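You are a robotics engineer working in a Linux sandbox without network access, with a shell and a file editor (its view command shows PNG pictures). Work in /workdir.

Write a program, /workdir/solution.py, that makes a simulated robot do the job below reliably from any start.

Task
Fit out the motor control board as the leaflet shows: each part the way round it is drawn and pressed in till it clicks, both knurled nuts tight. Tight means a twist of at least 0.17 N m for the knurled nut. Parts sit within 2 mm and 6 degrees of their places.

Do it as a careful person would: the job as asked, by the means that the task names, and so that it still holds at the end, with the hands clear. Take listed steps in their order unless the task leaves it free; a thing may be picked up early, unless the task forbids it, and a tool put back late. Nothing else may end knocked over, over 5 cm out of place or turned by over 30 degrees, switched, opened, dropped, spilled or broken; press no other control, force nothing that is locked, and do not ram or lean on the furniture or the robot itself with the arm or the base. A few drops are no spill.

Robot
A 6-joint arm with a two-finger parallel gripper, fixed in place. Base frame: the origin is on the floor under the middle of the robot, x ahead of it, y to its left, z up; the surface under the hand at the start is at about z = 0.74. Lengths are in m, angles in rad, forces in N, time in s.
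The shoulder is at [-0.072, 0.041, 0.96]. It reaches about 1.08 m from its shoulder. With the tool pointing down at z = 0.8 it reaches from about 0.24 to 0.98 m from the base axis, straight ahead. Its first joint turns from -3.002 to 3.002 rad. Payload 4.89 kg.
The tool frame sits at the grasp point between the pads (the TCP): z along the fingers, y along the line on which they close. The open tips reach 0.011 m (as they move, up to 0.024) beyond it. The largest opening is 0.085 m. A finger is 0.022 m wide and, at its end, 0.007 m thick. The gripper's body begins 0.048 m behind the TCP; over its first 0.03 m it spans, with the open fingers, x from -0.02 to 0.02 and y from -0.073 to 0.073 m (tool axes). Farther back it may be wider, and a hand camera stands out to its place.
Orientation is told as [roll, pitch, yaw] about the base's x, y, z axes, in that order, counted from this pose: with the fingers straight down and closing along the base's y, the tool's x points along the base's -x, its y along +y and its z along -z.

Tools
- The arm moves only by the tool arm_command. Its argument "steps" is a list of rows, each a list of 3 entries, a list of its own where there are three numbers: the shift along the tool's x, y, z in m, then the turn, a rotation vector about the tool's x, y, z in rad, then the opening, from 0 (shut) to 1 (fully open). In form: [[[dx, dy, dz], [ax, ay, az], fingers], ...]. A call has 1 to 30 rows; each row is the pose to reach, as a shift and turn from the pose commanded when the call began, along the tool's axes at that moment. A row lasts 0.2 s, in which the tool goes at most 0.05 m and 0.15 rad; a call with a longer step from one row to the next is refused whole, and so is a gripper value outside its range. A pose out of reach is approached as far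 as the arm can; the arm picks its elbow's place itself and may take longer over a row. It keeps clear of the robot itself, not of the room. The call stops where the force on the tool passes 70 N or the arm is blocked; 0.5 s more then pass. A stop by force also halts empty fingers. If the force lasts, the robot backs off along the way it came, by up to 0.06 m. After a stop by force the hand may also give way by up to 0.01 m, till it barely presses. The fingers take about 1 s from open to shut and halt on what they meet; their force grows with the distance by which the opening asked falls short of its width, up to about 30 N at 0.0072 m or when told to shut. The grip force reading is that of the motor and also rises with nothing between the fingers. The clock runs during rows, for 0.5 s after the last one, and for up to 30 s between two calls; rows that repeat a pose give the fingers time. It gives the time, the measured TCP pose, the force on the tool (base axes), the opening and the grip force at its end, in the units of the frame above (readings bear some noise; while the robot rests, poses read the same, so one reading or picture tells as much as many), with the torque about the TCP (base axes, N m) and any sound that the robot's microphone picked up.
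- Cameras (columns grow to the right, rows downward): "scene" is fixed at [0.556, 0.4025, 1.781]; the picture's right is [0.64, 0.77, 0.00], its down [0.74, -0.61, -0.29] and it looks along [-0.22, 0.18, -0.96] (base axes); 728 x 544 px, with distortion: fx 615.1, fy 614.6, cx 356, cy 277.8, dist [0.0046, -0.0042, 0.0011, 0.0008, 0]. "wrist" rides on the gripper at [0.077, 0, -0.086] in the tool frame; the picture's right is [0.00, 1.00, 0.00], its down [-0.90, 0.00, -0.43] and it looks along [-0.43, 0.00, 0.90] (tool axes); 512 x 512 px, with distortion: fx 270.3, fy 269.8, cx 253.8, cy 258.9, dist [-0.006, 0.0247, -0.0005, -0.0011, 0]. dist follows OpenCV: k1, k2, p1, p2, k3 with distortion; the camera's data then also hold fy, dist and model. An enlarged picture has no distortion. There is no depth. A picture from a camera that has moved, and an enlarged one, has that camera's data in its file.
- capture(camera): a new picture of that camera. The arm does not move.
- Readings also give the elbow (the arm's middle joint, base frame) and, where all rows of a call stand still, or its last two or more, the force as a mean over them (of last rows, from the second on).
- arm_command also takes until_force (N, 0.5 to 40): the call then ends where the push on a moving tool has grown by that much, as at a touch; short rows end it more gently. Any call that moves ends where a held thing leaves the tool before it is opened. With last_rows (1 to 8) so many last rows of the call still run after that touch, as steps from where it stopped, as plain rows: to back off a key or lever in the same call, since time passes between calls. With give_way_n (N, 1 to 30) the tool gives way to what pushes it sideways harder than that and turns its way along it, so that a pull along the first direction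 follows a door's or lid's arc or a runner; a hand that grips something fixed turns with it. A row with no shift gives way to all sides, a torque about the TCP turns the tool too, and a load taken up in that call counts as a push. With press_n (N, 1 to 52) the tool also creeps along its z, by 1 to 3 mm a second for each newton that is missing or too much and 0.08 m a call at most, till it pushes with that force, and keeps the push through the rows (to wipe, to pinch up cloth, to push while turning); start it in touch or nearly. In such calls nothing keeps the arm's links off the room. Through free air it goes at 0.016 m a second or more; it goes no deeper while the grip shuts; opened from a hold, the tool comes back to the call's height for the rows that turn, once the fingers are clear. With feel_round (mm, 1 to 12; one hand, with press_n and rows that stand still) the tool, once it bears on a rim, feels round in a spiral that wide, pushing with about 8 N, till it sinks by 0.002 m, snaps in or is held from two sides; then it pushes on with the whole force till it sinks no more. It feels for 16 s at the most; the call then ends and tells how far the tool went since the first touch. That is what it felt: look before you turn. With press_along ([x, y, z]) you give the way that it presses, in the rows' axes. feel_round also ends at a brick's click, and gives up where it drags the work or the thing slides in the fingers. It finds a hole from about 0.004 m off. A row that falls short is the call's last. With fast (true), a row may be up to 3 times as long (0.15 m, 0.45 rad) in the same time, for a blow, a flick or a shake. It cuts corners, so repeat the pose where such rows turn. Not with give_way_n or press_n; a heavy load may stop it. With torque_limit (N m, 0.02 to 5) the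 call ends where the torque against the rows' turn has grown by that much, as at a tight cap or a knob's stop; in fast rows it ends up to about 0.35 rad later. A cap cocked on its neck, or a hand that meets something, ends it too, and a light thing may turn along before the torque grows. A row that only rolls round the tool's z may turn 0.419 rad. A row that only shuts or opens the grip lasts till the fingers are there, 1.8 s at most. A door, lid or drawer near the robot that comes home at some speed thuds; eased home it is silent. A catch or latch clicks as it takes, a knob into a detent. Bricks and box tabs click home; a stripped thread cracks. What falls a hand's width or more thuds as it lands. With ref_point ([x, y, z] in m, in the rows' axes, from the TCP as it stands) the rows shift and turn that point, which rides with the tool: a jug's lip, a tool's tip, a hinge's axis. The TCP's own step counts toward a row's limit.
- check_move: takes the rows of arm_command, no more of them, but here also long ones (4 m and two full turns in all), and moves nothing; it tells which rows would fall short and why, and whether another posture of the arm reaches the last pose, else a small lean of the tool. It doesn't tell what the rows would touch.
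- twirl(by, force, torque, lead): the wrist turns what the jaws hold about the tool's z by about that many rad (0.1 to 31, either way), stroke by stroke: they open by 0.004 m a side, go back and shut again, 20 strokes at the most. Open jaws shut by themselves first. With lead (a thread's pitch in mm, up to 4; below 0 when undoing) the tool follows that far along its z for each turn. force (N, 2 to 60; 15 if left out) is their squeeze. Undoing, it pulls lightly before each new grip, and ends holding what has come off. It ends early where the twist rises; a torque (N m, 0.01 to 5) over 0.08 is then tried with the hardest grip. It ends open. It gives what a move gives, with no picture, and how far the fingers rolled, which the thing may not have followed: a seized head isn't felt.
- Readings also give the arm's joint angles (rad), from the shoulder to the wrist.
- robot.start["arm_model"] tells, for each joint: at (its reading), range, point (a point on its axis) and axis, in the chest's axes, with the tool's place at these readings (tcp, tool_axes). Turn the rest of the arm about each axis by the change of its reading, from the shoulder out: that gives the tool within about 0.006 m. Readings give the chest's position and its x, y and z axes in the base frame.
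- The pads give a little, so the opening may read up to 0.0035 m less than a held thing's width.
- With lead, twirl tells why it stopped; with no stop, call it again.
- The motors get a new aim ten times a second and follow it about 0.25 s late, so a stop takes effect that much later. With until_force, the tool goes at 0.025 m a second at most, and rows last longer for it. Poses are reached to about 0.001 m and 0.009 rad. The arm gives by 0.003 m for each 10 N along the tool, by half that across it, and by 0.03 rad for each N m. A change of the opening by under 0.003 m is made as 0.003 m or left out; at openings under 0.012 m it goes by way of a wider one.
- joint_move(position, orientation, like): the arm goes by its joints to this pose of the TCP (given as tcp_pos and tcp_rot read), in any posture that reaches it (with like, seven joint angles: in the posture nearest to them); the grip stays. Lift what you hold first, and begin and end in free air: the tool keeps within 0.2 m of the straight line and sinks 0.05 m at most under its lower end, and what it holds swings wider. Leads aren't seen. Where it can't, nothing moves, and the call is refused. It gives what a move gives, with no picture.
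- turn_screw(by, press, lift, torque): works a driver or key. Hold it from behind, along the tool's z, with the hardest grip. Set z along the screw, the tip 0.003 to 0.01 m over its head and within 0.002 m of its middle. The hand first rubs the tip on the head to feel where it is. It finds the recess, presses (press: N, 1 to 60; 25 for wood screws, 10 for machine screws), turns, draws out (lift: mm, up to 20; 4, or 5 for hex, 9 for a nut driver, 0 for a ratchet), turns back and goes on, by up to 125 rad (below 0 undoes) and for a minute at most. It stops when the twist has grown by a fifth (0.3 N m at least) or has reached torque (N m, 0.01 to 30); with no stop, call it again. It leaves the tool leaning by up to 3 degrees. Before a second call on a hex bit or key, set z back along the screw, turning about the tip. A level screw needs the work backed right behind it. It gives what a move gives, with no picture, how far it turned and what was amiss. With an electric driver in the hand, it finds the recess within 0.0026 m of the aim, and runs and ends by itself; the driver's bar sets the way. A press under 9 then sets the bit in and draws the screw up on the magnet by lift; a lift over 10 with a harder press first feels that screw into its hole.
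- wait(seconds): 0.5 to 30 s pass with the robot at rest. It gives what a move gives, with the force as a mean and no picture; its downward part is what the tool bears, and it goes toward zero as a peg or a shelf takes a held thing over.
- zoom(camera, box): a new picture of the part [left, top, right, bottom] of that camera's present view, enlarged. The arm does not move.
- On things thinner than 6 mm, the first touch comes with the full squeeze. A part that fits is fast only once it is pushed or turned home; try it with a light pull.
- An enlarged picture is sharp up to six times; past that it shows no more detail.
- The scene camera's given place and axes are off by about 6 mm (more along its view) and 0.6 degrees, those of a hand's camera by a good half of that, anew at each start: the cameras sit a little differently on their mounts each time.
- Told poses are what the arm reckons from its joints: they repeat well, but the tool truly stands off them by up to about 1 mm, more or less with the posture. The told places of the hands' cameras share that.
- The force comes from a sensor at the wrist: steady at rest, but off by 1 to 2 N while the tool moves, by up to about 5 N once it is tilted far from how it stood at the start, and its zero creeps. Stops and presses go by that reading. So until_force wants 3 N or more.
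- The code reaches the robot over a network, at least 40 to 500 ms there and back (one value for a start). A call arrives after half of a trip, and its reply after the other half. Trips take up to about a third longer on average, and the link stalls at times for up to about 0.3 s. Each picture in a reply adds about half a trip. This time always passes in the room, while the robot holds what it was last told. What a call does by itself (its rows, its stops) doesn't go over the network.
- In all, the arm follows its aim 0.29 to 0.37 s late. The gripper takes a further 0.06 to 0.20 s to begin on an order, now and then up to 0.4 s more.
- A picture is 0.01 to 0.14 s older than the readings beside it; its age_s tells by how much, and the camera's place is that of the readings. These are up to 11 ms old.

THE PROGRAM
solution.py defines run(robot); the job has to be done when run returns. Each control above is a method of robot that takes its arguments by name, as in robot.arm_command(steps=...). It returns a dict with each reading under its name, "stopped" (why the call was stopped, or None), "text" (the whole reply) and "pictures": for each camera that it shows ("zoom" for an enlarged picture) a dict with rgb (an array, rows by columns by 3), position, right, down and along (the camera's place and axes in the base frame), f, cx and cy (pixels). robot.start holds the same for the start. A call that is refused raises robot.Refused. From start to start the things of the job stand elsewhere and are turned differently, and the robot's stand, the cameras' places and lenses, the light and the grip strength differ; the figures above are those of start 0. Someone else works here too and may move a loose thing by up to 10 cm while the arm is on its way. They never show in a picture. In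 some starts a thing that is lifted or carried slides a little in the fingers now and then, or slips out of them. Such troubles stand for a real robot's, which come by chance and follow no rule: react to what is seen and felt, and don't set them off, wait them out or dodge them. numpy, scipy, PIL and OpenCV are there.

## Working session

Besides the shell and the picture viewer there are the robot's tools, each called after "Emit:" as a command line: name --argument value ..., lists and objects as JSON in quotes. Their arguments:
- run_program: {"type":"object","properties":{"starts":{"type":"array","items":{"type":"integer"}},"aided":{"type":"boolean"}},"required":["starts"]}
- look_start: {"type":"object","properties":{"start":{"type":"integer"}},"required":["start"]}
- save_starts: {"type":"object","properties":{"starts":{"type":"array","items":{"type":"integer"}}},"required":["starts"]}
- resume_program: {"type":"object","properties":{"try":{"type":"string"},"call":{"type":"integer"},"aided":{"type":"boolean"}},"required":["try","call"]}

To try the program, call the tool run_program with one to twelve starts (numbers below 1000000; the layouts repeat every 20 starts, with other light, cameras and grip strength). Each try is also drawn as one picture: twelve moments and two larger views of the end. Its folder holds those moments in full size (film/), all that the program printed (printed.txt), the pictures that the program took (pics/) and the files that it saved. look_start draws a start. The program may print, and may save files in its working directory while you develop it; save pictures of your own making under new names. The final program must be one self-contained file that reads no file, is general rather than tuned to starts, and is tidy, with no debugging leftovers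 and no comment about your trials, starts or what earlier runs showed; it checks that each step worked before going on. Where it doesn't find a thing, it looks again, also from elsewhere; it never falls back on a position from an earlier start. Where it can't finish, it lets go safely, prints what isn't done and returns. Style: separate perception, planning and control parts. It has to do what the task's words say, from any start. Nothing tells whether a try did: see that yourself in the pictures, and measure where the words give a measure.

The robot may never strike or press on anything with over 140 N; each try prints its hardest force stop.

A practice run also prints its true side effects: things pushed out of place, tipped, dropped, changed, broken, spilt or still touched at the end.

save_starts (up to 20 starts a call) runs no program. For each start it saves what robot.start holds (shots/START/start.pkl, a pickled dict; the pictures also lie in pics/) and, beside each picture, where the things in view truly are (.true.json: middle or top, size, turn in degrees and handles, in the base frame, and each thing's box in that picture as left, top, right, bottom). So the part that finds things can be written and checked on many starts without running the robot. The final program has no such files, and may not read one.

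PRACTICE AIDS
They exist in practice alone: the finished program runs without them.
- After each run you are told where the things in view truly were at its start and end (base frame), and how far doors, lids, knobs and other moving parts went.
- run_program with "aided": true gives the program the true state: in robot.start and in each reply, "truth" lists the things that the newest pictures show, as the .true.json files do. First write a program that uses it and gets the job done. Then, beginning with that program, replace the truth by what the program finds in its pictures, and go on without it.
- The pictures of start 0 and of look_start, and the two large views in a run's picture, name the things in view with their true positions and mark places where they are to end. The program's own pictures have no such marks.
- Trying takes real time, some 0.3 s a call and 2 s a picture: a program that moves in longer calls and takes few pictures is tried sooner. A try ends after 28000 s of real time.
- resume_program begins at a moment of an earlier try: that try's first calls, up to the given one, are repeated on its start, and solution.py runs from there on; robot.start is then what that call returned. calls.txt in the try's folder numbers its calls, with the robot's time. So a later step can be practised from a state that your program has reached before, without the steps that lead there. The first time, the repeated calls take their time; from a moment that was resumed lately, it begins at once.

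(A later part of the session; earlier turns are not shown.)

Emit:
run_program --starts '[104,3]' --aided true

```text
start 104: the program ran to its end; ended at 1015 s after 332 calls; force stops 0; side effects: none; picture: runs/028_start104/film.png
truly, at the start (base frame, m): control board chassis middle [0.749, 0.274, 0.771], turned 4.0 degrees; fan bridge middle [0.834, -0.085, 0.755], turned -150.0 degrees; motor driver middle [0.647, 0.635, 0.751], turned -30.0 degrees; terminal block middle [0.619, 0.394, 0.746], turned -124.0 degrees; motor driver middle [0.635, 0.561, 0.751], turned -66.0 degrees; terminal block middle [0.783, 0.583, 0.754], turned 145.0 degrees; motor driver middle [0.704, 0.376, 0.748], turned 83.0 degrees; terminal block middle [0.832, 0.544, 0.754], turned -32.0 degrees; motor driver middle [0.706, 0.519, 0.756], turned 109.0 degrees; terminal block middle [0.83, 0.431, 0.754], turned 7.0 degrees; flat fuse middle [0.653, 0.075, 0.742], turned 68.0 degrees; flat fuse middle [0.683, 0.121, 0.746], turned -91.0 degrees; flat fuse middle [0.718, -0.056, 0.75], turned 75.0 degrees; relay middle [0.861, 0.107, 0.761], turned 54.0 degrees; processor card middle [0.866, 0.576, 0.761], turned -90.0 degrees; radio card middle [0.865, 0.475, 0.768], turned -90.0 degrees
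truly, at the end (base frame, m): control board chassis middle [0.749, 0.274, 0.771], turned 4.0 degrees; fan bridge middle [0.728, 0.279, 0.794], turned 4.0 degrees; motor driver middle [0.647, 0.635, 0.751], turned -30.0 degrees; terminal block middle [0.619, 0.394, 0.746], turned -124.0 degrees; motor driver middle [0.635, 0.561, 0.751], turned -66.0 degrees; terminal block middle [0.783, 0.583, 0.754], turned 145.0 degrees; motor driver middle [0.704, 0.376, 0.748], turned 83.0 degrees; terminal block middle [0.832, 0.544, 0.754], turned -32.0 degrees; motor driver middle [0.706, 0.519, 0.756], turned 109.0 degrees; terminal block middle [0.83, 0.431, 0.754], turned 7.0 degrees; flat fuse middle [0.653, 0.075, 0.742], turned 68.0 degrees; flat fuse middle [0.683, 0.121, 0.746], turned -90.0 degrees; relay middle [0.861, 0.107, 0.761], turned 67.0 degrees; processor card middle [0.866, 0.576, 0.761], turned -90.0 degrees; radio card middle [0.865, 0.475, 0.768], turned -90.0 degrees; knurled nut middle [0.799, 0.283, 0.797], turned 173.0 degrees
put knurled nut (1, 0, 0) now knurled nut [ 1.  0. -0.] [556.3 236.6 755.2]
no move knurled nut (1, 0, 0)
no move knurled nut (0, 0, 1)
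Trouble with the knurled nut: the part does not lie as it did.
Trouble with the knurled nut: the part does not lie as it did.
Trouble with the knurled nut: the part does not lie as it did.
[] [14, 15, 16]
pics 119 real 770 cpu 71 peak MB 339

start 3: the program ran to its end; ended at 1765 s after 705 calls; force stops 0; side effects: none; picture: runs/028_start3/film.png
truly, at the start (base frame, m): control board chassis middle [0.738, 0.235, 0.771], turned -90.0 degrees; fan bridge middle [0.655, -0.11, 0.756], turned -178.0 degrees; motor driver middle [0.627, 0.561, 0.751], turned -179.0 degrees; terminal block middle [0.572, 0.318, 0.746], turned 154.0 degrees; motor driver middle [0.694, 0.617, 0.75], turned 155.0 degrees; terminal block middle [0.726, 0.515, 0.754], turned -23.0 degrees; motor driver middle [0.652, 0.49, 0.756], turned 90.0 degrees; terminal block middle [0.775, 0.43, 0.754], turned 160.0 degrees; motor driver middle [0.626, 0.275, 0.751], turned -146.0 degrees; terminal block middle [0.63, 0.204, 0.746], turned 157.0 degrees; flat fuse middle [0.883, -0.043, 0.742], turned -45.0 degrees; flat fuse middle [0.644, 0.33, 0.742], turned -148.0 degrees; flat fuse middle [0.797, -0.164, 0.742], turned -6.0 degrees; relay middle [0.621, 0.031, 0.755], turned -71.0 degrees; processor card middle [0.604, 0.456, 0.749], turned -105.0 degrees; radio card middle [0.815, 0.425, 0.768], turned -90.0 degrees
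truly, at the end (base frame, m): control board chassis middle [0.738, 0.235, 0.771], turned -90.0 degrees; fan bridge middle [0.743, 0.255, 0.794], turned 90.0 degrees; motor driver middle [0.627, 0.561, 0.751], turned -179.0 degrees; terminal block middle [0.572, 0.318, 0.746], turned 154.0 degrees; motor driver middle [0.694, 0.617, 0.75], turned 155.0 degrees; terminal block middle [0.726, 0.515, 0.754], turned -23.0 degrees; motor driver middle [0.652, 0.49, 0.756], turned 90.0 degrees; terminal block middle [0.775, 0.43, 0.754], turned 160.0 degrees; motor driver middle [0.626, 0.275, 0.751], turned -146.0 degrees; terminal block middle [0.63, 0.204, 0.746], turned 157.0 degrees; flat fuse middle [0.883, -0.043, 0.742], turned -45.0 degrees; flat fuse middle [0.644, 0.33, 0.742], turned -148.0 degrees; flat fuse middle [0.797, -0.164, 0.742], turned -6.0 degrees; relay middle [0.53, 0.072, 0.753], turned -70.0 degrees; processor card middle [0.604, 0.456, 0.749], turned -105.0 degrees; radio card middle [0.815, 0.425, 0.768], turned -90.0 degrees
put knurled nut (1, 0, 0) now knurled nut [ 1. -0. -0.] [578.8 235.  752.6]
no move knurled nut (1, 0, 0)
no move knurled nut (0, 0, 1)
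Trouble with the knurled nut: the part does not lie as it did.
Trouble with the knurled nut: the part does not lie as it did.
Trouble with the knurled nut: the part does not lie as it did.
Trouble with the knurled nut: the part does not lie as it did.
Trouble with the knurled nut: the part does not lie as it did.
Trouble with the knurled nut: the part does not lie as it did.
Trouble with the knurled nut: the part does not lie as it did.
Trouble with the knurled nut: the part does not lie as it did.
Trouble with the knurled nut: the part does not lie as it did.
Trouble with the knurled nut: the part does not lie as it did.
Trouble with the knurled nut: the part does not lie as it did.
Trouble with the knurled nut: the part does not lie as it did.
Trouble with the knurled nut: the part does not lie as it did.
Trouble with the knurled nut: the part does not lie as it did.
Trouble with the knurled nut: the part does not lie as it did.
Trouble with the knurled nut: the jaws did not close on the part.
[] [14, 15, 16]
pics 255 real 1302 cpu 164 peak MB 374
```

```bash
cd /workdir/dev && sed -n '/SETUP DONE/,$p' ../runs/028_start104/notes.txt | sed -f short.sed | cut -c1-200 | head -90
```

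```text
[p70 c161 t360] SETUP DONE
[p70 c161 t360] ==== 14 fan bridge lean 10 -0 left -1 True 40.00 50.00 0.79 peak MB 339
[p71 c165 t374] sight fit(s7.01 c2.86 e0.94 sh1.13 [834.6 -82.4 747.9] tilt 10) [0.1 0.4 0.6] 0.14 -10.78
[p72 c167 t378] sight fit(s7.00 c2.87 e0.98 sh1.06 [834.7 -82.3 747.9] tilt 10) [ 0.1  0.1 -0. ] 0.15 -10.94
[p72 c169 t383] gripped 39.70 40.00 [-0.7  0.   0.7]
[p73 c171 t385]   steady fit(s6.16 c2.50 e0.90 sh1.02 [834.  -81.5 788.7] tilt 10)
[p73 c171 t385] watch [-0.4 -0.1 -0.4] [-0.1  0.  -0.5]
[p74 c173 t391]   steady fit(s5.87 c2.28 e0.89 sh1.02 [729.  277.7 840.3] tilt 0)
[p74 c173 t391] watch [-0.1  0.  -0.1] [ 0.   0.  -0.1]
[p74 c173 t391] fixture fit(s5.70 c2.53 e0.93 sh0.78 [749.4 274.2 740.2] tilt 0) [-0.2  0.   0.1]
[p75 c176 t394]   steady fit(s5.99 c2.29 e0.91 sh1.02 [729.2 279.1 806.6] tilt 0)
[p75 c176 t394] watch [ 0.  0. -0.] [ 0.  0. -0.]
[p75 c176 t394] fixture fit(s5.70 c2.60 e0.92 sh0.78 [749.2 274.1 739.9] tilt 0) [-0.2 -0.  -0.3]
[p75 c181 t403]   press 0.97 [-0.3 -0.2  0.7] 
[p75 c182 t404]   press 0.87 [-0.2 -0.3  2.8] 
[p75 c183 t406]   press 0.86 [ 0.  -0.2  5.3] 
[p75 c184 t407]   press 0.56 [ 0.  -0.4  9.1] 
[p76 c189 t414] fixture fit(s4.63 c1.72 e0.62 sh1.24 [749.4 274.2 740.2] tilt 0) [0.1 0.  0.2]
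[p76 c189 t414]   gauge fit(s6.32 c2.35 e0.92 sh1.12 [728.7 278.9 786.3] tilt 0) [-0.2  0.2 -0.1]
[p88 c213 t453] inspect [553.4 238.2 755.1] 3 knurled nut fit(s4.32 c1.50 e0.69 sh1.05 [559.7 230.4 755.2] tilt 91)
[p91 c220 t470] inspect [921.4   6.2 755.1] 3 knurled nut fit(s6.41 c2.32 e0.85 sh1.30 [917.1  10.2 741.6] tilt 11)
[p91 c220 t470] ==== 15 knurled nut lean 11 0 left -1 True 24.00 34.00 4.17 peak MB 339
[p92 c223 t480] sight fit(s6.50 c2.58 e0.81 sh1.26 [916.9  10.4 741.3] tilt 11) [-0.1  0.1 -0. ] 1.34 -2.17
[p93 c225 t484] sight fit(s6.51 c2.59 e0.80 sh1.28 [917.   10.6 741.6] tilt 11) [0.1 0.2 0.3] 3.71 -2.13
[p93 c227 t488] gripped 24.00 24.00 [-0.6  0.6  0.7]
[p94 c229 t491]   steady fit(s6.58 c2.64 e0.80 sh1.28 [917.   10.3 781.3] tilt 12)
[p94 c229 t491] watch [ 0.1 -0.1 -0.3] [ 1.5  0.9 -0.6]
[p95 c231 t496]   steady fit(s6.38 c2.08 e0.93 sh1.28 [659.2 274.  845.7] tilt 0)
[p95 c231 t496] watch [ 0. -0. -0.] [0.1 0.1 0.1]
[p95 c231 t496] fixture fit(s4.25 c2.65 e0.92 sh0.21 [749.5 274.1 739.7] tilt 0) [ 0.2 -0.1 -0.4]
[p96 c234 t500]   steady fit(s6.05 c1.98 e0.88 sh1.28 [659.5 273.7 806.5] tilt 0)
[p96 c234 t500] watch [ 0. -0. -0.] [0.1 0.1 0.1]
[p96 c234 t500] fixture fit(s4.10 c2.56 e0.92 sh0.17 [749.6 274.3 740.1] tilt 0) [0.  0.2 0.5]
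[p96 c239 t507]   press 6.43 [-0.2  0.1  0.8] 
[p96 c240 t508]   press 6.43 [-0.6 -0.1  3.1] 
[p96 c242 t574] twirl 3.80 fingers rolled: 15.882 / strokes: 6
[p96 c243 t640] twirl 1.32 fingers rolled: 15.708 / strokes: 6
[p96 c244 t686] twirl 0.72 fingers rolled: 6.301 / strokes: 5 / stopped: the twist at the wrist rose to the torque asked for
[p97 c247 t690] fixture fit(s4.62 c2.63 e0.83 sh0.49 [749.6 274.4 739.8] tilt 0) [-0.   0.1 -0.4]
[p97 c247 t690]   gauge fit(s6.69 c2.49 e0.92 sh1.20 [658.8 273.9 791.3] tilt 1) [-0.4  0.4  1.4]
[p97 c247 t690] ==== 16 knurled nut lean -41 50 left 0 False 24.00 34.00 8.33 peak MB 339
[p98 c250 t696] sight fit(s3.10 c-0.13 e0.82 sh1.28 [559.4 231.3 753.7] tilt 92) [-0.3  0.8 -1.5] 1.38 -2.14
[p98 c252 t699] TROUBLE the part does not lie as it did
[p101 c259 t711] inspect [556.2 236.5 755.1] 3 knurled nut fit(s4.39 c1.42 e0.71 sh1.10 [560.  230.1 753.8] tilt 91)
[p101 c259 t711] ==== 16 knurled nut lean 46 -45 left 0 False 24.00 34.00 8.72 peak MB 339
[p102 c261 t716] sight fit(s4.02 c1.85 e0.61 sh0.86 [560.  230.3 754.9] tilt 90) [0.  0.2 1.1] 0.77 -1.90
[p102 c263 t719] TROUBLE the part does not lie as it did
[p105 c270 t731] inspect [556.4 236.1 753.7] 3 knurled nut fit(s4.18 c1.36 e0.68 sh1.06 [559.5 230.4 755. ] tilt 91)
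[p105 c270 t731] ==== 16 knurled nut lean -41 50 left 0 False 24.00 34.00 10.85 peak MB 339
[p106 c273 t742] sight fit(s3.14 c-0.10 e0.82 sh1.27 [559.4 231.4 753.5] tilt 92) [-0.1  1.  -1.5] 1.39 -1.95
[p106 c275 t744] TROUBLE the part does not lie as it did
[p109 c283 t760] inspect [556.  236.5 755. ] 3 knurled nut fit(s4.33 c1.36 e0.70 sh1.11 [560.  230.  753.9] tilt 91)
[p109 c283 t760] ==== 16 knurled nut lean 46 -45 left 0 False 24.00 34.00 11.21 peak MB 339
[p110 c285 t765] sight fit(s4.25 c1.86 e0.66 sh0.86 [559.9 230.6 755.2] tilt 90) [-0.1  0.6  1.3] 1.10 -2.42
[p111 c287 t769] sight fit(s3.94 c1.55 e0.64 sh0.88 [559.7 230.5 755.9] tilt 90) [-0.2 -0.1  0.7] 0.36 -2.42
[p111 c289 t774] gripped 24.00 24.00 [-0.3 -0.3  2.4]
[p112 c291 t776]   steady fit(s3.58 c1.21 e0.63 sh0.88 [560.3 230.4 794.8] tilt 90)
[p112 c291 t776] watch [-0.1  0.1 -0.3] [ 0.9  0.7 -0. ]
[p113 c294 t786]   steady fit(s3.46 c0.67 e0.72 sh0.88 [557.9 237.6 780.2] tilt 0)
[p113 c294 t786] watch [ 0.1 -0.2  0. ] [ 0.2 -0.1  0. ]
[p113 c298 t794] down False 1.59 [ 0.  -0.3  1. ]
[p113 c301 t799] ==== 16 knurled nut lean -0 -0 left -1 True 24.00 34.00 3.80 peak MB 339
[p114 c305 t809] sight fit(s6.19 c2.16 e0.87 sh1.26 [558.3 236.5 740.7] tilt 1) [ 0.7 -1.7  0.6] 1.69 -2.34
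[p115 c307 t813] sight fit(s5.69 c1.86 e0.83 sh1.28 [558.5 236.9 740.8] tilt 1) [0.2 0.4 0.2] 1.15 -2.43
[p115 c309 t817] gripped 24.00 24.00 [-0.9  0.5  1. ]
[p116 c311 t820]   steady fit(s4.71 c1.52 e0.69 sh1.28 [558.1 237.2 780.6] tilt 1)
[p116 c311 t820] watch [-0.3 -0.1  0.1] [0.6 1.  0.5]
[p117 c313 t825]   steady fit(s6.75 c2.42 e0.91 sh1.29 [799.8 283.1 844.7] tilt 1)
[p117 c313 t825] watch [0.2 0.1 0. ] [-0.3 -0.1  0. ]
[p117 c313 t825] fixture fit(s4.47 c2.67 e0.87 sh0.37 [749.3 274.3 740.1] tilt 0) [-0.2 -0.1  0.3]
[p118 c316 t828]   steady fit(s5.95 c1.96 e0.86 sh1.29 [798.3 284.3 806.9] tilt 0)
[p118 c316 t828] watch [ 0.1 -0.  -0. ] [-0.2 -0.1 -0.1]
[p118 c316 t828] fixture fit(s4.46 c2.76 e0.91 sh0.30 [749.5 274.3 740.3] tilt 0) [0.2 0.  0.2]
[p118 c321 t835]   press 6.25 [ 0.1 -0.5  0.5] 
[p118 c322 t837]   press 6.25 [-0.2 -0.5  2.8] 
[p118 c323 t838]   press 6.25 [-0.9 -0.6  6.5] 
[p118 c326 t908] twirl 3.48 fingers rolled: 18.151 / strokes: 7
[p118 c327 t973] twirl 1.16 fingers rolled: 15.708 / strokes: 6
[p118 c328 t1009] twirl 0.47 fingers rolled: 4.119 / strokes: 4 / stopped: the twist at the wrist rose to the torque asked for
[p119 c331 t1013] fixture fit(s3.93 c2.55 e0.81 sh0.27 [749.2 274.3 740.2] tilt 0) [-0.2  0.1 -0.2]
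[p119 c331 t1013]   gauge fit(s5.74 c2.04 e0.82 sh1.21 [798.3 283.6 792.3] tilt 1) [-0.5 -0.3  1.9]
```

```bash
cd /workdir/dev && sed -n '/SETUP DONE/,$p' ../runs/028_start3/notes.txt | grep -v "press\|gauge\|fixture\|steady" | sed -f short.sed | cut -c1-170 | head -120
```

```text
[p77 c184 t437] SETUP DONE
[p77 c184 t437] ==== 14 fan bridge lean -0 0 left -1 True 40.00 50.00 0.56 peak MB 353
[p78 c188 t450] sight fit(s7.03 c2.83 e0.95 sh1.14 [ 656.7 -109.9  746.6] tilt 0) [ 0.4  0.3 -0. ] 0.06 -10.84
[p79 c190 t454] sight fit(s6.85 c2.88 e0.95 sh1.06 [ 656.6 -110.1  746.6] tilt 0) [-0.1 -0.2  0.1] 0.10 -10.64
[p79 c192 t458] gripped 39.60 40.00 [-0.6 -0.6 -0.2]
[p80 c194 t461] watch [-2.  -0.1 -1.3] [ 0.3  0.1 -0.3]
[p81 c197 t470] watch [-0.  0. -0.] [ 0.1 -0.   0. ]
[p82 c200 t473] watch [ 0.  0. -0.] [ 0.  -0.  -0.1]
[p83 c213 t494] watch [ 0. -0. -0.] [-0.  0. -0.]
[p84 c215 t496] watch [-0.  0. -0.] [ 0.1 -0.   0. ]
[p98 c257 t567] inspect [962.4 -26.3 753.5] 3 knurled nut fit(s5.41 c1.71 e0.76 sh1.38 [964.8 -26.7 737.8] tilt 0)
[p101 c263 t581] inspect [578.4 233.7 753.5] 3 knurled nut fit(s3.48 c0.84 e0.63 sh1.13 [574.1 241.2 751.4] tilt 90)
[p101 c263 t581] ==== 15 knurled nut lean -10 -10 left 0 False 24.00 34.00 7.10 peak MB 353
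[p102 c266 t592] sight fit(s5.46 c1.73 e0.82 sh1.26 [964.  -27.5 738.4] tilt 1) [-0.7 -0.8 -0.2] 1.56 -2.27
[p103 c268 t597] sight fit(s4.87 c1.41 e0.78 sh1.23 [963.7 -27.2 738.5] tilt 1) [-0.3  0.3  0.1] 1.04 -2.33
[p103 c270 t601] gripped 24.80 24.00 [-0.7 -0.5 -0.4]
[p104 c272 t604] watch [-1.8  0.  -0.7] [-0.8 -0.1 -1.1]
[p105 c274 t611] watch [0. 0. 0.] [ 0.   0.1 -0.1]
[p105 c279 t621] down False 1.13 [-0.6 -0.5  0. ]
[p105 c282 t626] ==== 15 knurled nut lean -0 0 left -1 True 24.00 34.00 3.79 peak MB 353
[p106 c285 t634] sight fit(s5.86 c1.98 e0.84 sh1.26 [530.2 207.5 738.5] tilt 1) [-0.5  0.  -0. ] 1.41 -2.22
[p107 c287 t638] sight fit(s5.14 c1.61 e0.77 sh1.28 [530.4 207.8 738.8] tilt 1) [0.2 0.2 0.3] 3.38 -1.97
[p107 c289 t643] gripped 24.80 24.00 [-0.6 -0.5 -0.2]
[p108 c291 t645] watch [-2.  -0.1 -0.7] [ 1.1 -0.5  2.3]
[p109 c293 t648] watch [ 0.  0. -0.] [-0.   0.1  0. ]
[p110 c296 t652] watch [ 0.  0. -0.] [-0.1  0.1  0.1]
[p110 c308 t730] twirl 3.62 fingers rolled: 16.581 / strokes: 6
[p110 c309 t792] twirl 0.81 fingers rolled: 15.708 / strokes: 6
[p110 c310 t829] twirl 0.31 fingers rolled: 5.341 / strokes: 4 / stopped: the twist at the wrist rose to the torque asked for
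[p111 c313 t832] ==== 16 knurled nut lean 45 -45 left 0 False 24.00 34.00 9.03 peak MB 353
[p112 c316 t837] sight fit(s2.94 c1.31 e0.44 sh0.89 [574.4 244.  751.5] tilt 89) [0.4 2.8 0.9] 1.80 -1.97
[p112 c318 t840] TROUBLE the part does not lie as it did
[p115 c325 t851] inspect [577.6 235.1 750.5] 3 None
[p117 c330 t864] inspect [577.6 235.1 750.5] 3 None
[p121 c340 t887] inspect [575.6 233.2 753.5] 3 knurled nut fit(s3.57 c1.01 e0.62 sh1.06 [575.3 241.1 752.2] tilt 92)
[p121 c340 t887] ==== 16 knurled nut lean -42 50 left 0 False 24.00 34.00 9.06 peak MB 353
[p122 c342 t892] sight fit(s2.37 c-0.57 e0.78 sh1.28 [574.9 240.6 751.5] tilt 92) [-0.4 -0.5  0.5] 1.60 -1.96
[p122 c344 t895] TROUBLE the part does not lie as it did
[p125 c352 t912] inspect [579.  235.1 750.7] 3 knurled nut fit(s3.48 c0.82 e0.65 sh1.10 [574.1 241.1 751.2] tilt 90)
[p125 c352 t912] ==== 16 knurled nut lean -40 50 left 0 False 24.00 34.00 11.52 peak MB 353
[p126 c354 t921] sight fit(s2.30 c-0.60 e0.77 sh1.28 [574.6 240.9 751.1] tilt 91) [ 0.5 -0.2  0.5] 1.33 -1.95
[p126 c356 t924] TROUBLE the part does not lie as it did
[p129 c363 t935] inspect [577.6 235.  750.6] 3 knurled nut fit(s3.52 c0.82 e0.65 sh1.12 [573.8 241.1 751.5] tilt 91)
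[p129 c363 t935] ==== 16 knurled nut lean 46 -45 left 0 False 24.00 34.00 11.54 peak MB 353
[p130 c365 t940] sight fit(s3.07 c1.28 e0.48 sh0.89 [574.7 243.9 751.5] tilt 89) [0.9 2.8 0.8] 2.22 -2.06
[p130 c367 t942] TROUBLE the part does not lie as it did
[p142 c393 t998] inspect [577.3 235.1 750.6] 3 knurled nut fit(s3.36 c0.88 e0.60 sh1.09 [575.2 241.6 751.9] tilt 89)
[p142 c393 t998] ==== 16 knurled nut lean 1 -0 left 1 False 24.00 34.00 12.34 peak MB 353
[p143 c395 t1002] sight fit(s2.91 c0.69 e0.55 sh1.02 [575.3 239.8 751. ] tilt 90) [ 0.2 -1.7  0.5] 1.54 -1.23
[p143 c397 t1005] TROUBLE the part does not lie as it did
[p146 c404 t1016] inspect [578.8 235.6 750.6] 3 knurled nut fit(s3.49 c0.85 e0.64 sh1.10 [574.7 240.6 751.5] tilt 91)
[p146 c404 t1016] ==== 16 knurled nut lean 1 0 left 1 False 24.00 34.00 12.35 peak MB 353
[p147 c406 t1022] sight fit(s3.64 c1.07 e0.63 sh1.03 [573.8 242.7 751.8] tilt 92) [-0.9  2.1  1. ] 1.38 -0.75
[p147 c408 t1025] TROUBLE the part does not lie as it did
[p150 c415 t1035] inspect [578.2 234.6 750.6] 3 None
[p152 c420 t1049] inspect [578.2 234.6 750.6] 3 None
[p156 c430 t1072] inspect [576.3 232.6 753.5] 3 knurled nut fit(s3.62 c0.98 e0.64 sh1.06 [575.2 240.9 752.7] tilt 91)
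[p156 c430 t1072] ==== 16 knurled nut lean -19 -20 left 1 False 24.00 34.00 12.71 peak MB 353
[p157 c432 t1080] sight fit(s3.22 c0.60 e0.64 sh1.12 [573.9 242.6 752.3] tilt 90) [-1.3  1.7 -0.4] 1.22 -0.02
[p157 c434 t1082] TROUBLE the part does not lie as it did
[p160 c441 t1093] inspect [578.8 234.9 752.5] 3 None
[p162 c446 t1106] inspect [578.8 234.9 752.5] 3 None
[p166 c455 t1123] inspect [576.8 233.  753.5] 3 knurled nut fit(s3.42 c0.92 e0.61 sh1.08 [575.3 241.6 751.9] tilt 89)
[p166 c455 t1123] ==== 16 knurled nut lean -19 -20 left 1 False 24.00 34.00 12.81 peak MB 353
[p167 c457 t1128] sight fit(s3.23 c0.09 e0.78 sh1.14 [574.5 240.7 750.3] tilt 90) [-0.8 -0.9 -0.2] 1.69 -2.15
[p167 c459 t1130] TROUBLE the part does not lie as it did
[p180 c488 t1192] inspect [578.8 235.6 750.6] 3 knurled nut fit(s3.54 c0.94 e0.64 sh1.06 [574.4 241.  751.4] tilt 90)
[p180 c488 t1192] ==== 16 knurled nut lean 20 20 left 1 False 24.00 34.00 12.82 peak MB 366
[p181 c490 t1200] sight fit(s3.50 c1.34 e0.57 sh0.91 [575.8 239.6 750.9] tilt 89) [ 1.4 -1.4  0.4] 1.31 -2.36
[p181 c492 t1202] TROUBLE the part does not lie as it did
[p184 c499 t1214] inspect [577.9 234.9 750.5] 3 knurled nut fit(s3.53 c0.88 e0.64 sh1.11 [574.5 240.3 751.6] tilt 91)
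[p184 c499 t1214] ==== 16 knurled nut lean 21 20 left 1 False 24.00 34.00 12.83 peak MB 366
[p185 c501 t1220] sight fit(s3.99 c1.59 e0.64 sh0.91 [573.9 242.7 751.6] tilt 92) [-0.7  2.5  0.9] 1.68 -1.86
[p185 c503 t1223] TROUBLE the part does not lie as it did
[p188 c510 t1234] inspect [578.  234.2 750.6] 3 None
[p190 c514 t1242] inspect [578.  234.2 750.6] 3 None
[p194 c522 t1254] inspect [576.1 232.3 753.5] 3 knurled nut fit(s3.65 c1.03 e0.64 sh1.06 [574.4 240.9 752.8] tilt 90)
[p194 c522 t1254] ==== 16 knurled nut lean 40 40 left 1 False 24.00 34.00 13.32 peak MB 366
[p195 c524 t1262] sight fit(s3.70 c1.64 e0.60 sh0.79 [577.  240.1 753.7] tilt 92) [ 2.6 -0.8  0.9] 2.02 -0.54
[p195 c526 t1264] TROUBLE the part does not lie as it did
[p198 c533 t1276] inspect [577.9 234.8 752.7] 3 knurled nut fit(s3.65 c0.95 e0.65 sh1.11 [574.8 240.4 751.4] tilt 91)
[p198 c533 t1276] ==== 16 knurled nut lean -39 -40 left 1 False 24.00 34.00 13.42 peak MB 366
[p199 c536 t1287] sight fit(s3.12 c0.29 e0.69 sh1.21 [574.6 241.  750.9] tilt 88) [-0.2  0.6  0.1] 2.81 0.27
[p199 c538 t1290] TROUBLE the part does not lie as it did
[p212 c565 t1342] inspect [578.3 234.3 750.7] 3 knurled nut fit(s3.51 c0.92 e0.63 sh1.06 [574.4 241.6 751.5] tilt 90)
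[p212 c565 t1342] ==== 16 knurled nut lean -40 50 left 0 False 24.00 34.00 13.96 peak MB 372
[p213 c568 t1354] sight fit(s2.19 c-0.58 e0.73 sh1.28 [574.7 240.8 751.1] tilt 91) [ 0.4 -0.8  0.6] 1.88 -1.76
[p213 c570 t1357] TROUBLE the part does not lie as it did
[p216 c577 t1369] inspect [577.9 235.6 750.5] 3 knurled nut fit(s3.51 c0.83 e0.65 sh1.11 [574.1 241.  751.2] tilt 91)
[p216 c577 t1369] ==== 16 knurled nut lean 46 -45 left 0 False 24.00 34.00 14.04 peak MB 372
[p217 c579 t1374] sight fit(s2.93 c1.32 e0.44 sh0.89 [574.4 243.7 751.4] tilt 89) [0.3 2.7 0.8] 2.11 -1.42
[p217 c581 t1377] TROUBLE the part does not lie as it did
[p220 c588 t1389] inspect [577.6 234.9 750.6] 3 None
[p222 c593 t1402] inspect [577.6 234.9 750.6] 3 None
[p226 c603 t1426] inspect [575.7 233.  753.5] 3 knurled nut fit(s3.60 c0.97 e0.64 sh1.07 [575.  240.9 752.8] tilt 91)
[p226 c603 t1426] ==== 16 knurled nut lean 1 0 left 1 False 24.00 34.00 14.84 peak MB 372
[p227 c605 t1433] sight fit(s3.67 c1.11 e0.63 sh1.03 [573.6 243.  752.7] tilt 91) [-1.4  2.1 -0.1] 0.82 -0.40
[p227 c607 t1435] TROUBLE the part does not lie as it did
[p230 c614 t1447] inspect [578.6 234.9 752.7] 3 knurled nut fit(s3.55 c0.87 e0.66 sh1.07 [574.2 240.6 754.2] tilt 91)
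[p230 c614 t1447] ==== 16 knurled nut lean 61 -35 left 0 False 24.00 30.00 12.70 peak MB 372
[p231 c618 t1458] sight fit(s3.00 c1.16 e0.70 sh0.17 [573.4 242.7 753.7] tilt 91) [-0.8  2.1 -0.5] 0.24 0.14
[p232 c620 t1462] sight fit(s3.56 c0.91 e0.68 sh0.94 [573.2 241.9 754.7] tilt 90) [-0.2 -0.8  1. ] 0.95 -2.47
[p232 c623 t1468] graze [ 0.5 -1.3 -2.3]
[p232 c624 t1470] gripped 0.00 24.00 [-1.9 -0.8 -4.2]
[p232 c626 t1474] TROUBLE the jaws did not close on the part
[p245 c654 t1533] inspect [576.8 235.9 754.7] 3 None
[p247 c658 t1541] inspect [576.8 235.9 754.7] 3 knurled nut fit(s4.30 c1.22 e0.72 sh1.17 [567.7 247.5 741.7] tilt 38)
[p247 c658 t1541] ==== 16 knurled nut lean 38 0 left -1 True 24.00 34.00 4.18 peak MB 373
[p248 c661 t1549] sight fit(s4.78 c1.64 e0.67 sh1.27 [568.6 248.9 742.2] tilt 38) [ 1.   1.4 -0.5] 3.47 -1.83
[p249 c663 t1554] sight fit(s4.58 c1.45 e0.68 sh1.28 [568.8 248.6 742. ] tilt 38) [ 0.2 -0.3 -0.2] 2.40 -1.76
[p249 c665 t1558] gripped 24.80 24.00 [-3.8 -1.3 -2.4]
[p250 c667 t1561] watch [-1.8  0.2 -2.4] [-2.2  1.2  1.8]
[p251 c670 t1570] watch [ 0. -0. -0.] [ 0.2 -0.   0. ]
[p252 c673 t1574] watch [ 0. -0. -0.] [0.2 0.  0.1]
[p253 c684 t1588] watch [ 0.  -0.1 -0. ] [ 0.2 -0.  -0. ]
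[p254 c687 t1591] watch [ 0.  0. -0.] [ 0.1  0.  -0. ]
[p254 c699 t1671] twirl 4.16 fingers rolled: 19.897 / strokes: 7
[p254 c700 t1734] twirl 1.25 fingers rolled: 15.708 / strokes: 6
[p254 c701 t1759] twirl 1.23 fingers rolled: 2.269 / strokes: 3 / stopped: the twist at the wrist rose to the torque asked for
```

```bash
cd /workdir/dev && cat e.py pics.py; grep -n "def nut_solids" -A14 p2_models.py; grep -n "class PolishedShape" -A32 p1_shapes.py; grep -n "^class Shape" -A40 p1_shapes.py
```

```text
import os,sys; os.chdir('/workdir/dev'); sys.path.insert(0,'/workdir/dev')
from d import *
ex(open('/workdir/dev/base.txt').read()+' dbg t_dev',globals())
np.set_printoptions(precision=2,suppress=True,linewidth=170)
class Run:
    def __init__(s,name):
        s.dir=glob.glob(f'/workdir/runs/{name}*')[0] if not os.path.exists(f'/workdir/runs/{name}') else f'/workdir/runs/{name}'; s.st=pickle.load(open(s.dir+'/state.pkl','rb')); s.files=sorted(glob.glob(s.dir+'/pics/*_zoom.png'),key=lambda f:int(os.path.basename(f).split('_')[0])); s.n=len(s.st['shots']); s.files=s.files[len(s.files)-s.n:]
        s.mount,s.gains=s.st['mount'],s.st['gains']
    def shot(s,i): d=s.st['shots'][i]; return Shot(np.array(Image.open(s.files[i]).convert('RGB')),d['tool'],d['lens'],d['gap'])
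    def world(s,i=None): w=World(); load_world(w,s.st['world'] if i is None else s.st['shots'][i]['world']); return w
    def view(s,i,known=None): return Eyes.view(s,s.shot(i),s.world(i).known() if known is None else known)
    def point(s,i): return s.st['shots'][i]['point']
import glob,cv2,numpy as np,sys
run,lo,hi=sys.argv[1],int(sys.argv[2]),int(sys.argv[3]); size=int(sys.argv[4]) if len(sys.argv)>4 else 200
num=lambda x:int(x.split('/')[-1].split('_')[0])
f=[x for x in sorted(glob.glob(f'/workdir/runs/{run}/pics/*.png'),key=num) if lo<=num(x)<=hi]; print(len(f))
cols=1600//size
ims=[cv2.putText(cv2.resize(cv2.imread(x),(size,size),interpolation=cv2.INTER_AREA),str(num(x)),(2,14),0,.5,(0,255,255),1) for x in f]
ims+=[ims[0]*0]*(-len(ims)%cols)
cv2.imwrite(sys.argv[5] if len(sys.argv)>5 else '/tmp/a.png',np.vstack([np.hstack(ims[i:i+cols]) for i in range(0,len(ims),cols)]))
68:def nut_solids():
69-    solids = [tube(circle(0, 0, d, 24), circle(0, 0, 7.5, 24), *z, MIRROR)
70-              for d, z in ((24.1, (4, 14)), (13.4, (0, 4)))]
71-    return [Solid([(q, m if np.ptp(q[:, 2]) else SILVER, bevel) for q, m, bevel in s.faces], s.bounds) for s in solids]
72-
73-
74-PCB_TOP, SOCKET_HEIGHT, MAT_TOP, HOLDER_TOP = 14.0, 8.7, 8.0, 16.4
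75-SEAT, SHOULDER, POST_TOP = PCB_TOP + SOCKET_HEIGHT, PCB_TOP + 32.2, PCB_TOP + 50
76-WALL = 212.0  # how far behind the front foot of the leaflet the wall is taken to be
77-COLUMNS = (-68, -36, -4, 28)
78-POSTS = ((-90, 6), (50, 6))
79-FUSE_PADS = ((YELLOW, -8), (SKY, 19), (RED, 46))
80-FUSE_HOLDERS, RADIO_HOLDER = ((-79.5, -68), (-22, -68), (35.5, -68)), (55, 67)
81-
82-
95:class PolishedShape(Shape):
96-    """A shape that is bright where it faces up, and elsewhere mirrors the table."""
97-
98-    def look(self, T):
99-        return np.where(self.normal @ T[2, :3] > 0.45, SILVER, MIRROR)
73:class Shape:
74-    """The faces of some solids as arrays, in metres."""
75-
76-    def __init__(self, solids, scale=1.0):
77-        faces = [face for solid in solids for face in solid.faces]
78-        self.quads = np.array([face[0] for face in faces]) * MM * scale
79-        self.material = np.array([face[1] for face in faces])
80-        self.bevel = np.array([face[2] for face in faces]) * MM
81-        q = self.quads
82-        self.normal = unit(np.cross(q[:, 2] - q[:, 0], q[:, 3] - q[:, 1]))
83-        self.boxes = np.reshape([s.bounds for s in solids if s.bounds is not None], (-1, 2, 3)) * MM
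84-        self.corners = np.unique(q.reshape(-1, 3), axis=0)
85-        self.low, self.high = self.corners.min(0), self.corners.max(0)
86-        self.middle = (self.low + self.high) / 2
87-        self.radius = np.linalg.norm(self.corners - self.middle, axis=1).max()
88-        self.area = np.mean((self.high - self.low) * np.roll(self.high - self.low, 1))
89-
90-    def look(self, T):
91-        """The material that each face shows at a pose."""
92-        return self.material
93-
94-
95-class PolishedShape(Shape):
96-    """A shape that is bright where it faces up, and elsewhere mirrors the table."""
97-
98-    def look(self, T):
99-        return np.where(self.normal @ T[2, :3] > 0.45, SILVER, MIRROR)
```

```bash
cd /workdir/dev && cat p3_colour.py p3_fit.py
```

```text
# ======================================================================================
# Perception: colours, cameras, and fitting the models to pictures.
# ======================================================================================

# How each material looks from shade to glare, once the picture is balanced on the table's wood.
PALETTE = {
    WOOD: ((95, 85, 68), (136, 121, 96), (161, 143, 114), (184, 165, 133)),
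    MAT: ((62, 74, 67), (89, 105, 96), (108, 126, 116), (126, 146, 133)),
    WHITE: ((58, 60, 57), (92, 93, 88), (149, 150, 144), (175, 176, 170), (208, 209, 203)),
    BLACK: ((10, 17, 14), (16, 16, 16), (25, 25, 26), (38, 34, 29), (40, 41, 42), (60, 61, 62)),
    GREEN: ((7, 39, 15), (21, 58, 31), (42, 97, 56), (50, 120, 66), (67, 145, 86), (80, 145, 95)),
    ORANGE: ((96, 55, 27), (152, 83, 30), (160, 108, 72), (180, 107, 58), (198, 110, 48)),
    PURPLE: ((48, 33, 55), (59, 31, 73), (93, 46, 117), (99, 66, 117), (109, 62, 132)),
    BLUE: ((7, 21, 46), (33, 53, 76), (20, 50, 95), (35, 80, 141), (52, 112, 185), (71, 139, 212)),
    NAVY: ((19, 37, 76), (22, 33, 57), (30, 50, 100), (42, 65, 119), (63, 76, 114)),
    RED: ((83, 35, 31), (100, 18, 16), (146, 24, 22), (163, 49, 49), (179, 86, 83)),
    YELLOW: ((99, 86, 27), (162, 137, 11), (189, 174, 91), (193, 165, 43), (200, 185, 57)),
    GOLD: ((30, 32, 14), (55, 50, 18), (80, 56, 22), (110, 88, 35), (147, 120, 55), (210, 185, 110)),
    METAL: ((40, 40, 37), (72, 78, 73), (105, 92, 80), (111, 114, 114), (150, 151, 150), (190, 192, 190),
            (240, 240, 238)),
    PCB: ((8, 42, 24), (14, 65, 39), (38, 93, 63), (48, 89, 65), (68, 100, 79), (100, 122, 105), (173, 184, 169)),
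    CLOTH: ((16, 45, 45), (22, 70, 72), (40, 94, 95), (54, 102, 104)),
    PAD: ((28, 28, 27), (62, 62, 57), (86, 88, 88)),
    SKY: ((32, 73, 142), (36, 48, 79), (55, 97, 175), (87, 115, 179), (140, 155, 190)),
    CARD: ((91, 93, 90), (130, 132, 128), (168, 170, 165)),
    SILVER: ((125, 127, 130), (150, 156, 164), (175, 173, 172), (205, 205, 203), (245, 245, 243)),
    MIRROR: ((60, 72, 65), (85, 100, 92), (110, 122, 116), (92, 84, 72), (130, 120, 104), (150, 150, 150)),
}
CHROMA_BINS, LIGHT_BINS = 65, 14


def colour_cell(rgb):
    """The number of a colour's cell in a grid of red to green, blue to green and brightness."""
    r, g, b = np.moveaxis(np.log(np.maximum(rgb, 0) + 12), -1, 0)
    i, j = (np.clip(np.arcsinh(4 * (c - g)) * 12 + 32.5, 0, CHROMA_BINS - 1).astype(np.int32) for c in (r, b))
    k = np.clip(((r + g + b) / 3 - 2.5) * 4.4, 0, LIGHT_BINS - 1).astype(np.int32)
    return (i * CHROMA_BINS + j) * LIGHT_BINS + k


def colour_table():
    """For each cell and material, how likely the material is to show that colour."""
    chroma = np.sinh((np.arange(CHROMA_BINS) - 32) / 12) / 4
    light = (np.arange(LIGHT_BINS) + 0.5) / 4.4 + 2.5
    red, blue, light = (a.ravel() for a in np.meshgrid(chroma, chroma, light, indexing="ij"))
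    table = np.zeros((len(red), len(PALETTE)), np.float32)
    for material, colours in PALETTE.items():
        for r, g, b in np.log(np.array(colours) + 12.0):
            level, saturation = (r + g + b) / 3, np.hypot(r - g, b - g)
            width = 0.015 + 1.5 / np.exp(level) + (0 if material in (WOOD, MAT) else 0.01 + 0.1 * saturation)
            far = ((red - r + g) ** 2 + (blue - b + g) ** 2) / width ** 2 + ((light - level) / 0.25) ** 2
            table[:, material] += (1 + far / 6) ** -4.5 / width ** 2 / len(colours)
    return table + 0.003


LIKELIHOOD = colour_table()
ANY_COLOUR = LIKELIHOOD[:, :SILVER].mean(1)
SHARE = LIKELIHOOD / (LIKELIHOOD + ANY_COLOUR[:, None])


def material_share(colours, material):
    """From 0 to 1: how well the colours go with the material."""
    return SHARE[colour_cell(colours), material]


def balance(pictures):
    """Channel gains that give the table's wood, the commonest colour in the pictures, its usual look."""
    colours = np.concatenate([cv2.blur(rgb, (3, 3))[::3, ::3].reshape(-1, 3) for rgb in pictures]).astype(float)
    colours = colours[(colours.min(1) > 35) & (colours.max(1) < 250)]
    chroma = np.log(colours[:, ::2] / colours[:, 1:2])
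    counts, reds, blues = np.histogram2d(*chroma.T, bins=40, range=((0.0, 0.32), (-0.45, -0.1)))
    i, j = np.unravel_index(ndimage.gaussian_filter(counts, 1.5).argmax(), counts.shape)
    wood = np.median(colours[np.hypot(*(chroma - [reds[i], blues[j]]).T) < 0.04], 0)
    return (np.array([164, 146, 116]) / wood).astype(np.float32)

class View:
    """A picture without distortion and the pose of the camera that took it.

    hand and known list (shape, pose) of the robot's hand and of the things that are expected in it.
    """

    def __init__(self, rgb, camera, f, cx, cy, hand=(), known=()):
        self.rgb, self.camera = rgb, camera
        self.f, self.centre = f, np.array([cx, cy], float)
        self.eye = camera[:3, 3]
        self.size = np.array(rgb.shape[1::-1])
        self.hand, self.known = list(hand), list(known)
        self._crops = {}

    def amid(self, known):
        return View(self.rgb, self.camera, self.f, *self.centre, self.hand, known)

    def to_camera(self, points):
        return (np.asarray(points) - self.eye) @ self.camera[:3, :3]

    def project(self, points):
        c = self.to_camera(points)
        return c[..., :2] / np.maximum(c[..., 2:], 1e-3) * self.f + self.centre

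    def ray(self, pixels):
        xy = (np.asarray(pixels, float) - self.centre) / self.f
        return unit(np.concatenate([xy, np.ones_like(xy[..., :1])], -1) @ self.camera[:3, :3].T)

    def on_plane(self, pixels, z):
        ray = self.ray(pixels)
        return self.eye + ray * (z - self.eye[2]) / ray[..., 2:]

    def shows(self, points, margin=0):
        uv = self.project(points)
        return np.all((uv >= margin) & (uv <= self.size - 1 - margin), -1) & (self.to_camera(points)[..., 2] > 0.02)

    def sample(self, uv):
        uv = np.asarray(uv, np.float32)
        return cv2.remap(self.rgb, uv[..., 0], uv[..., 1], cv2.INTER_LINEAR, borderMode=cv2.BORDER_REPLICATE)

    def around(self, point, radius, pixel):
        """The part round a point, with pixels no finer than the given length there."""
        for (centre, size, fineness), crop in self._crops.items():
            if fineness == pixel and np.linalg.norm(point - centre) + radius <= size:
                return crop
        radius += 3 * MM
        scale = self.f / max(self.to_camera(point)[2], 0.02)
        middle = self.project(point)
        reach = radius * scale * np.sqrt(1 + np.minimum(((middle - self.centre) / self.f) ** 2, 2))
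        low = np.clip(np.floor(middle - reach), 0, self.size - 8).astype(int)
        high = np.clip(np.ceil(middle + reach), low + 8, self.size).astype(int)
        rgb = self.rgb[low[1]:high[1], low[0]:high[0]]
        k = min(1.0, max(1 / (pixel * scale), 4 / min(rgb.shape[:2])))
        if k < 1:
            rgb = cv2.resize(rgb, None, fx=k, fy=k, interpolation=cv2.INTER_AREA)
        crop = View(rgb, self.camera, self.f * k, *((self.centre - low + 0.5) * k - 0.5), self.hand, self.known)
        self._crops[tuple(point), radius, pixel] = crop
        return crop

    @cached_property
    def backdrop(self):
        """The inverse depth and the material that are expected at each pixel; the hand counts as -1."""
        depth = np.zeros(self.rgb.shape[:2], np.float32)
        material = np.full(depth.shape, WOOD)
        for n, (shape, T) in enumerate(self.known + self.hand):
            ids = render(shape, T, self, depth)
            material[ids >= 0] = shape.look(T)[ids[ids >= 0]] if n < len(self.known) else -1
        return np.where(material < 0, depth, depth / (1 + 2 * MM * depth)), material

    @cached_property
    def cells(self):
        return colour_cell(self.rgb)

    @cached_property
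    def background(self):
        """How likely each pixel's colour is if nothing but the backdrop is there."""
        depth, material = self.backdrop
        likely = 0.25 * ANY_COLOUR[self.cells]
        blur = np.clip(0.7 * MM * self.f * np.median(depth), 1.0, 4.0)
        for m in np.unique(material):
            near = cv2.GaussianBlur((material == m).astype(np.float32), (0, 0), blur)
            likely += 0.75 * np.minimum(3 * near, 1) * LIKELIHOOD[self.cells, m if m >= 0 else BLACK]
        return likely

    def evidence(self, material, where=...):
        """The log odds for a material against the backdrop, at all pixels or at some."""
        return np.log(0.1 + 0.9 * LIKELIHOOD[self.cells[where], material] / self.background[where]).clip(None, 3)


def render(shape, T, view, depth=None):
    """The number of the face seen at each pixel, or -1; the inverse depths are brought up to date."""
    if depth is None:
        depth = view.backdrop[0].copy()
    ids = np.full(depth.shape, -1, np.int16)
    C = inv(view.camera) @ T
    quads = apply(C, shape.quads)
    normal = shape.normal @ C[:3, :3].T
    offset = np.sum(normal * quads[:, 0], 1)
    uv = quads[..., :2] / np.maximum(quads[..., 2:], 1e-3) * view.f + view.centre
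    low = np.maximum(np.ceil(uv.min(1) - 0.5), 0).astype(int)
    high = np.minimum(np.floor(uv.max(1) + 1.5), view.size).astype(int)
    drawn = np.flatnonzero((offset < -1e-5) & np.all(high > low, 1) & (quads[..., 2].min(1) > 0.005))
    plane = (normal[drawn] / offset[drawn, None]).astype(np.float32)
    outlines = np.round((uv[drawn] - low[drawn, None]) * 16).astype(np.int32)
    xs = ((np.arange(view.size[0]) - view.centre[0]) / view.f).astype(np.float32)
    ys = ((np.arange(view.size[1]) - view.centre[1]) / view.f).astype(np.float32)[:, None]
    nearest = (1 / quads[drawn, :, 2].min(1)).astype(np.float32)
    for i, (x0, y0), (x1, y1), (a, b, c), outline, limit in zip(
            drawn, low[drawn].tolist(), high[drawn].tolist(), plane, outlines, nearest):
        w = np.minimum(a * xs[x0:x1] + (b * ys[y0:y1] + c), limit)
        inside = cv2.fillConvexPoly(np.zeros(w.shape, np.uint8), outline, 1, 8, 4).view(bool)
        patch = depth[y0:y1, x0:x1]
        inside &= w > patch
        np.copyto(patch, w, where=inside)
        ids[y0:y1, x0:x1][inside] = i
    return ids


LINE = np.arange(-7.0, 7.5)


class Edges:
    """Points on a posed shape's visible edges, and how edge-like the picture is across each."""

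    def __init__(self, shape, T, view, spacing=3.0):
        self.view = view
        self.ids = render(shape, T, view)
        self._place_points(shape, T, spacing)
        if len(self.points):
            self._read_lines()

    def _place_points(self, shape, T, spacing):
        view = self.view
        faces = np.flatnonzero(np.bincount(self.ids.ravel() + 1)[1:])
        quads = apply(T, shape.quads[faces])
        start, step = quads.reshape(-1, 3), (np.roll(quads, -1, 1) - quads).reshape(-1, 3)
        length = np.linalg.norm(view.project(start + step) - view.project(start), axis=1)
        count = np.where(length > 1.5, np.clip(np.round(length / spacing), 1, 60), 0).astype(int)
        edge = np.repeat(np.arange(len(count)), count)
        share = (np.arange(len(edge)) - np.repeat(np.cumsum(count) - count, count) + 0.5) / count[edge]
        face, along = faces[edge // 4], unit(step[edge])
        points = start[edge] + share[:, None] * step[edge]
        uv = view.project(points)
        across = unit(view.project(points + 1e-4 * along) - uv)[:, ::-1] * [-1, 1]
        own, other = (self._at(self.ids, uv + side * 1.3 * across) for side in (-1, 1))
        alike = (other >= 0) & (shape.material[other] == shape.material[face])
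        alike &= np.sum(shape.normal[other] * shape.normal[face], 1) > 0.85
        keep = (own == face) & (other != face) & ~alike & view.shows(points, 3)
        keep &= (other >= 0) | (self._at(view.backdrop[0], uv + 2.5 * across) * view.to_camera(points)[:, 2] < 1.002)

        normal = shape.normal[face] @ T[:3, :3].T
        corner = normal + np.cross(along, normal)
        sight = unit(points - view.eye)
        crease = np.sum((corner - normal) * sight, 1) < -0.1
        outward = np.where(crease[:, None], corner / np.sqrt(2), unit(np.cross(sight, along)))
        points = points + shape.bevel[face, None] * (outward - corner)

        self.points, self.across = points[keep], across[keep]
        self.inner = shape.look(T)[face[keep]]
        self.outer = np.where(other >= 0, shape.look(T)[other], -1)[keep]
        covered = (length[edge] / count[edge] / spacing).clip(0, 1)
        self.weight = (covered * np.where(crease & (other >= 0), 0.5, 1))[keep]

    def _at(self, image, uv):
        x, y = np.clip(np.round(uv), 0, self.view.size - 1).astype(int).T
        return image[y, x]

    def _read_lines(self):
        self.uv = self.view.project(self.points)
        steps = np.arange(LINE[0] - 2, LINE[-1] + 2.5)
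        colours = self.view.sample(self.uv[:, None] + steps[:, None] * self.across[:, None])
        change = np.linalg.norm(colours[:, 3:-1] - colours[:, 1:-3], axis=2)
        change /= colours.mean((1, 2))[:, None] + 40
        fit = 0.15 + material_share(colours[:, :-4], self.inner[:, None])
        beyond = material_share(colours[:, 4:], np.where(self.outer < 0, self.inner, self.outer)[:, None])
        fit *= 0.3 + np.where(self.outer[:, None] < 0, 1 - 0.7 * beyond, beyond)
        peak = ndimage.maximum_filter1d(change, 5, axis=1)
        self.strength = fit * (change / (peak + 1e-6)) ** 3 * peak ** 2 / (peak ** 2 + 0.14 ** 2)

    def pull(self, moved, width):
        """Where each point's edge seems to lie across its line, and how far that can be trusted."""
        w = self.strength * np.exp(-0.5 * ((LINE - moved[:, None]) / width) ** 2)
        total = w.sum(1)
        return w @ LINE / (total + 1e-9) - moved, self.weight * total / (total + 0.25)

    def slopes(self, pivot):
        """Change of each point's place across its line with a shift and a turn about the pivot."""
        c = self.view.to_camera(self.points)
        toward = np.c_[self.across, -np.sum(self.across * c[:, :2], 1) / c[:, 2]] * (self.view.f / c[:, 2:])
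        toward = toward @ self.view.camera[:3, :3].T
        return np.c_[toward, np.cross(self.points - pivot, toward)]

    def support(self):
        """The share of the edges that the picture bears out."""
        if not len(self.points):
            return 0.0
        near = self.strength[:, np.abs(LINE) <= 1].max(1)
        return float(np.sum(self.weight * np.minimum(near / 0.4, 1)) / self.weight.sum())


@dataclass
class Fit:
    T: np.ndarray
    slips: np.ndarray
    information: np.ndarray = None
    score: float = 0.0
    edges: float = 0.0
    colour: float = 0.0
    shown: float = 0.0


def refine(shape, T, views, pixels, prior=None, slack=0.3 * MM, slips=None):
    """Pulls a shape's edges onto those of the views, from coarse pixels to fine ones.

    prior is a pose and the 6 x 6 information on shifts and turns from it. Each view may
    slip a little (slack), since the arm's told poses are not exact.
    """
    T = T.copy()
    n = 6 + 3 * len(views)
    slips = np.zeros((len(views), 3)) if slips is None else slips.copy()
    damping = np.r_[[1 / (8 * MM) ** 2] * 3, [1 / 0.4 ** 2] * 3, np.zeros(n - 6)]
    H = np.eye(n)
    for pixel in pixels:
        pivot = apply(T, shape.middle)
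        lines = []
        for k, view in enumerate(views):
            edges = Edges(shape, shifted(T, slips[k]), view.around(pivot, shape.radius + 9 * pixel, pixel))
            if len(edges.points) > 4:
                J = np.zeros((len(edges.points), n))
                J[:, :6] = edges.slopes(pivot)
                J[:, 6 + 3 * k:9 + 3 * k] = J[:, :3]
                lines.append((edges, J))
        base, pull = np.zeros((n, n)), np.zeros(n)
        base[6:, 6:] = np.eye(n - 6) / slack ** 2
        pull[6:] = -slips.ravel() / slack ** 2
        if prior is not None:
            base[:6, :6] = prior[1]
            pull[:6] = prior[1] @ np.r_[apply(prior[0], shape.middle) - pivot, rotvec(prior[0][:3, :3] @ T[:3, :3].T)]
        x = np.zeros(n)
        for width in (3.0, 3.0, 2.0, 2.0, 1.3, 1.3):
            H, g = base + np.diag(damping), pull - base @ x
            for edges, J in lines:
                offset, weight = edges.pull(J @ x, width)
                weight = weight * 60 / (60 + weight.sum()) * 2
                H += (J * weight[:, None]).T @ J
                g += J.T @ (weight * offset) * (1 + 0.8 / width ** 2)
            x += np.linalg.solve(H, g)
        turn = rot(x[3:6])
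        T = pose(turn @ T[:3, :3], pivot + x[:3] + turn @ (T[:3, 3] - pivot))
        slips += x[6:].reshape(-1, 3)
    return Fit(T, slips, np.linalg.inv(np.linalg.inv(H)[:6, :6]))


def appraise(shape, fit, views, pixel):
    """Fills in how well the views bear out a fit: by its edges, by its colours, and both as a score."""
    rows = []
    for view, slip in zip(views, fit.slips):
        middle = apply(fit.T, shape.middle)
        crop = view.around(middle, shape.radius + 9 * pixel, pixel)
        edges = Edges(shape, shifted(fit.T, slip), crop)
        drawn = edges.ids >= 0
        area = (crop.to_camera(middle)[2] / crop.f) ** 2 / shape.area
        odds = crop.evidence(shape.look(fit.T)[edges.ids[drawn]], drawn).sum()
        rows.append((drawn.sum() * area, odds * area, edges.support() * drawn.sum() * area))
    shown, odds, support = np.mean(rows, 0)
    fit.shown, fit.colour, fit.edges = shown, odds / (shown + 1e-3), support / (shown + 1e-3)
    fit.score = odds + 4 * fit.edges
    return fit
```

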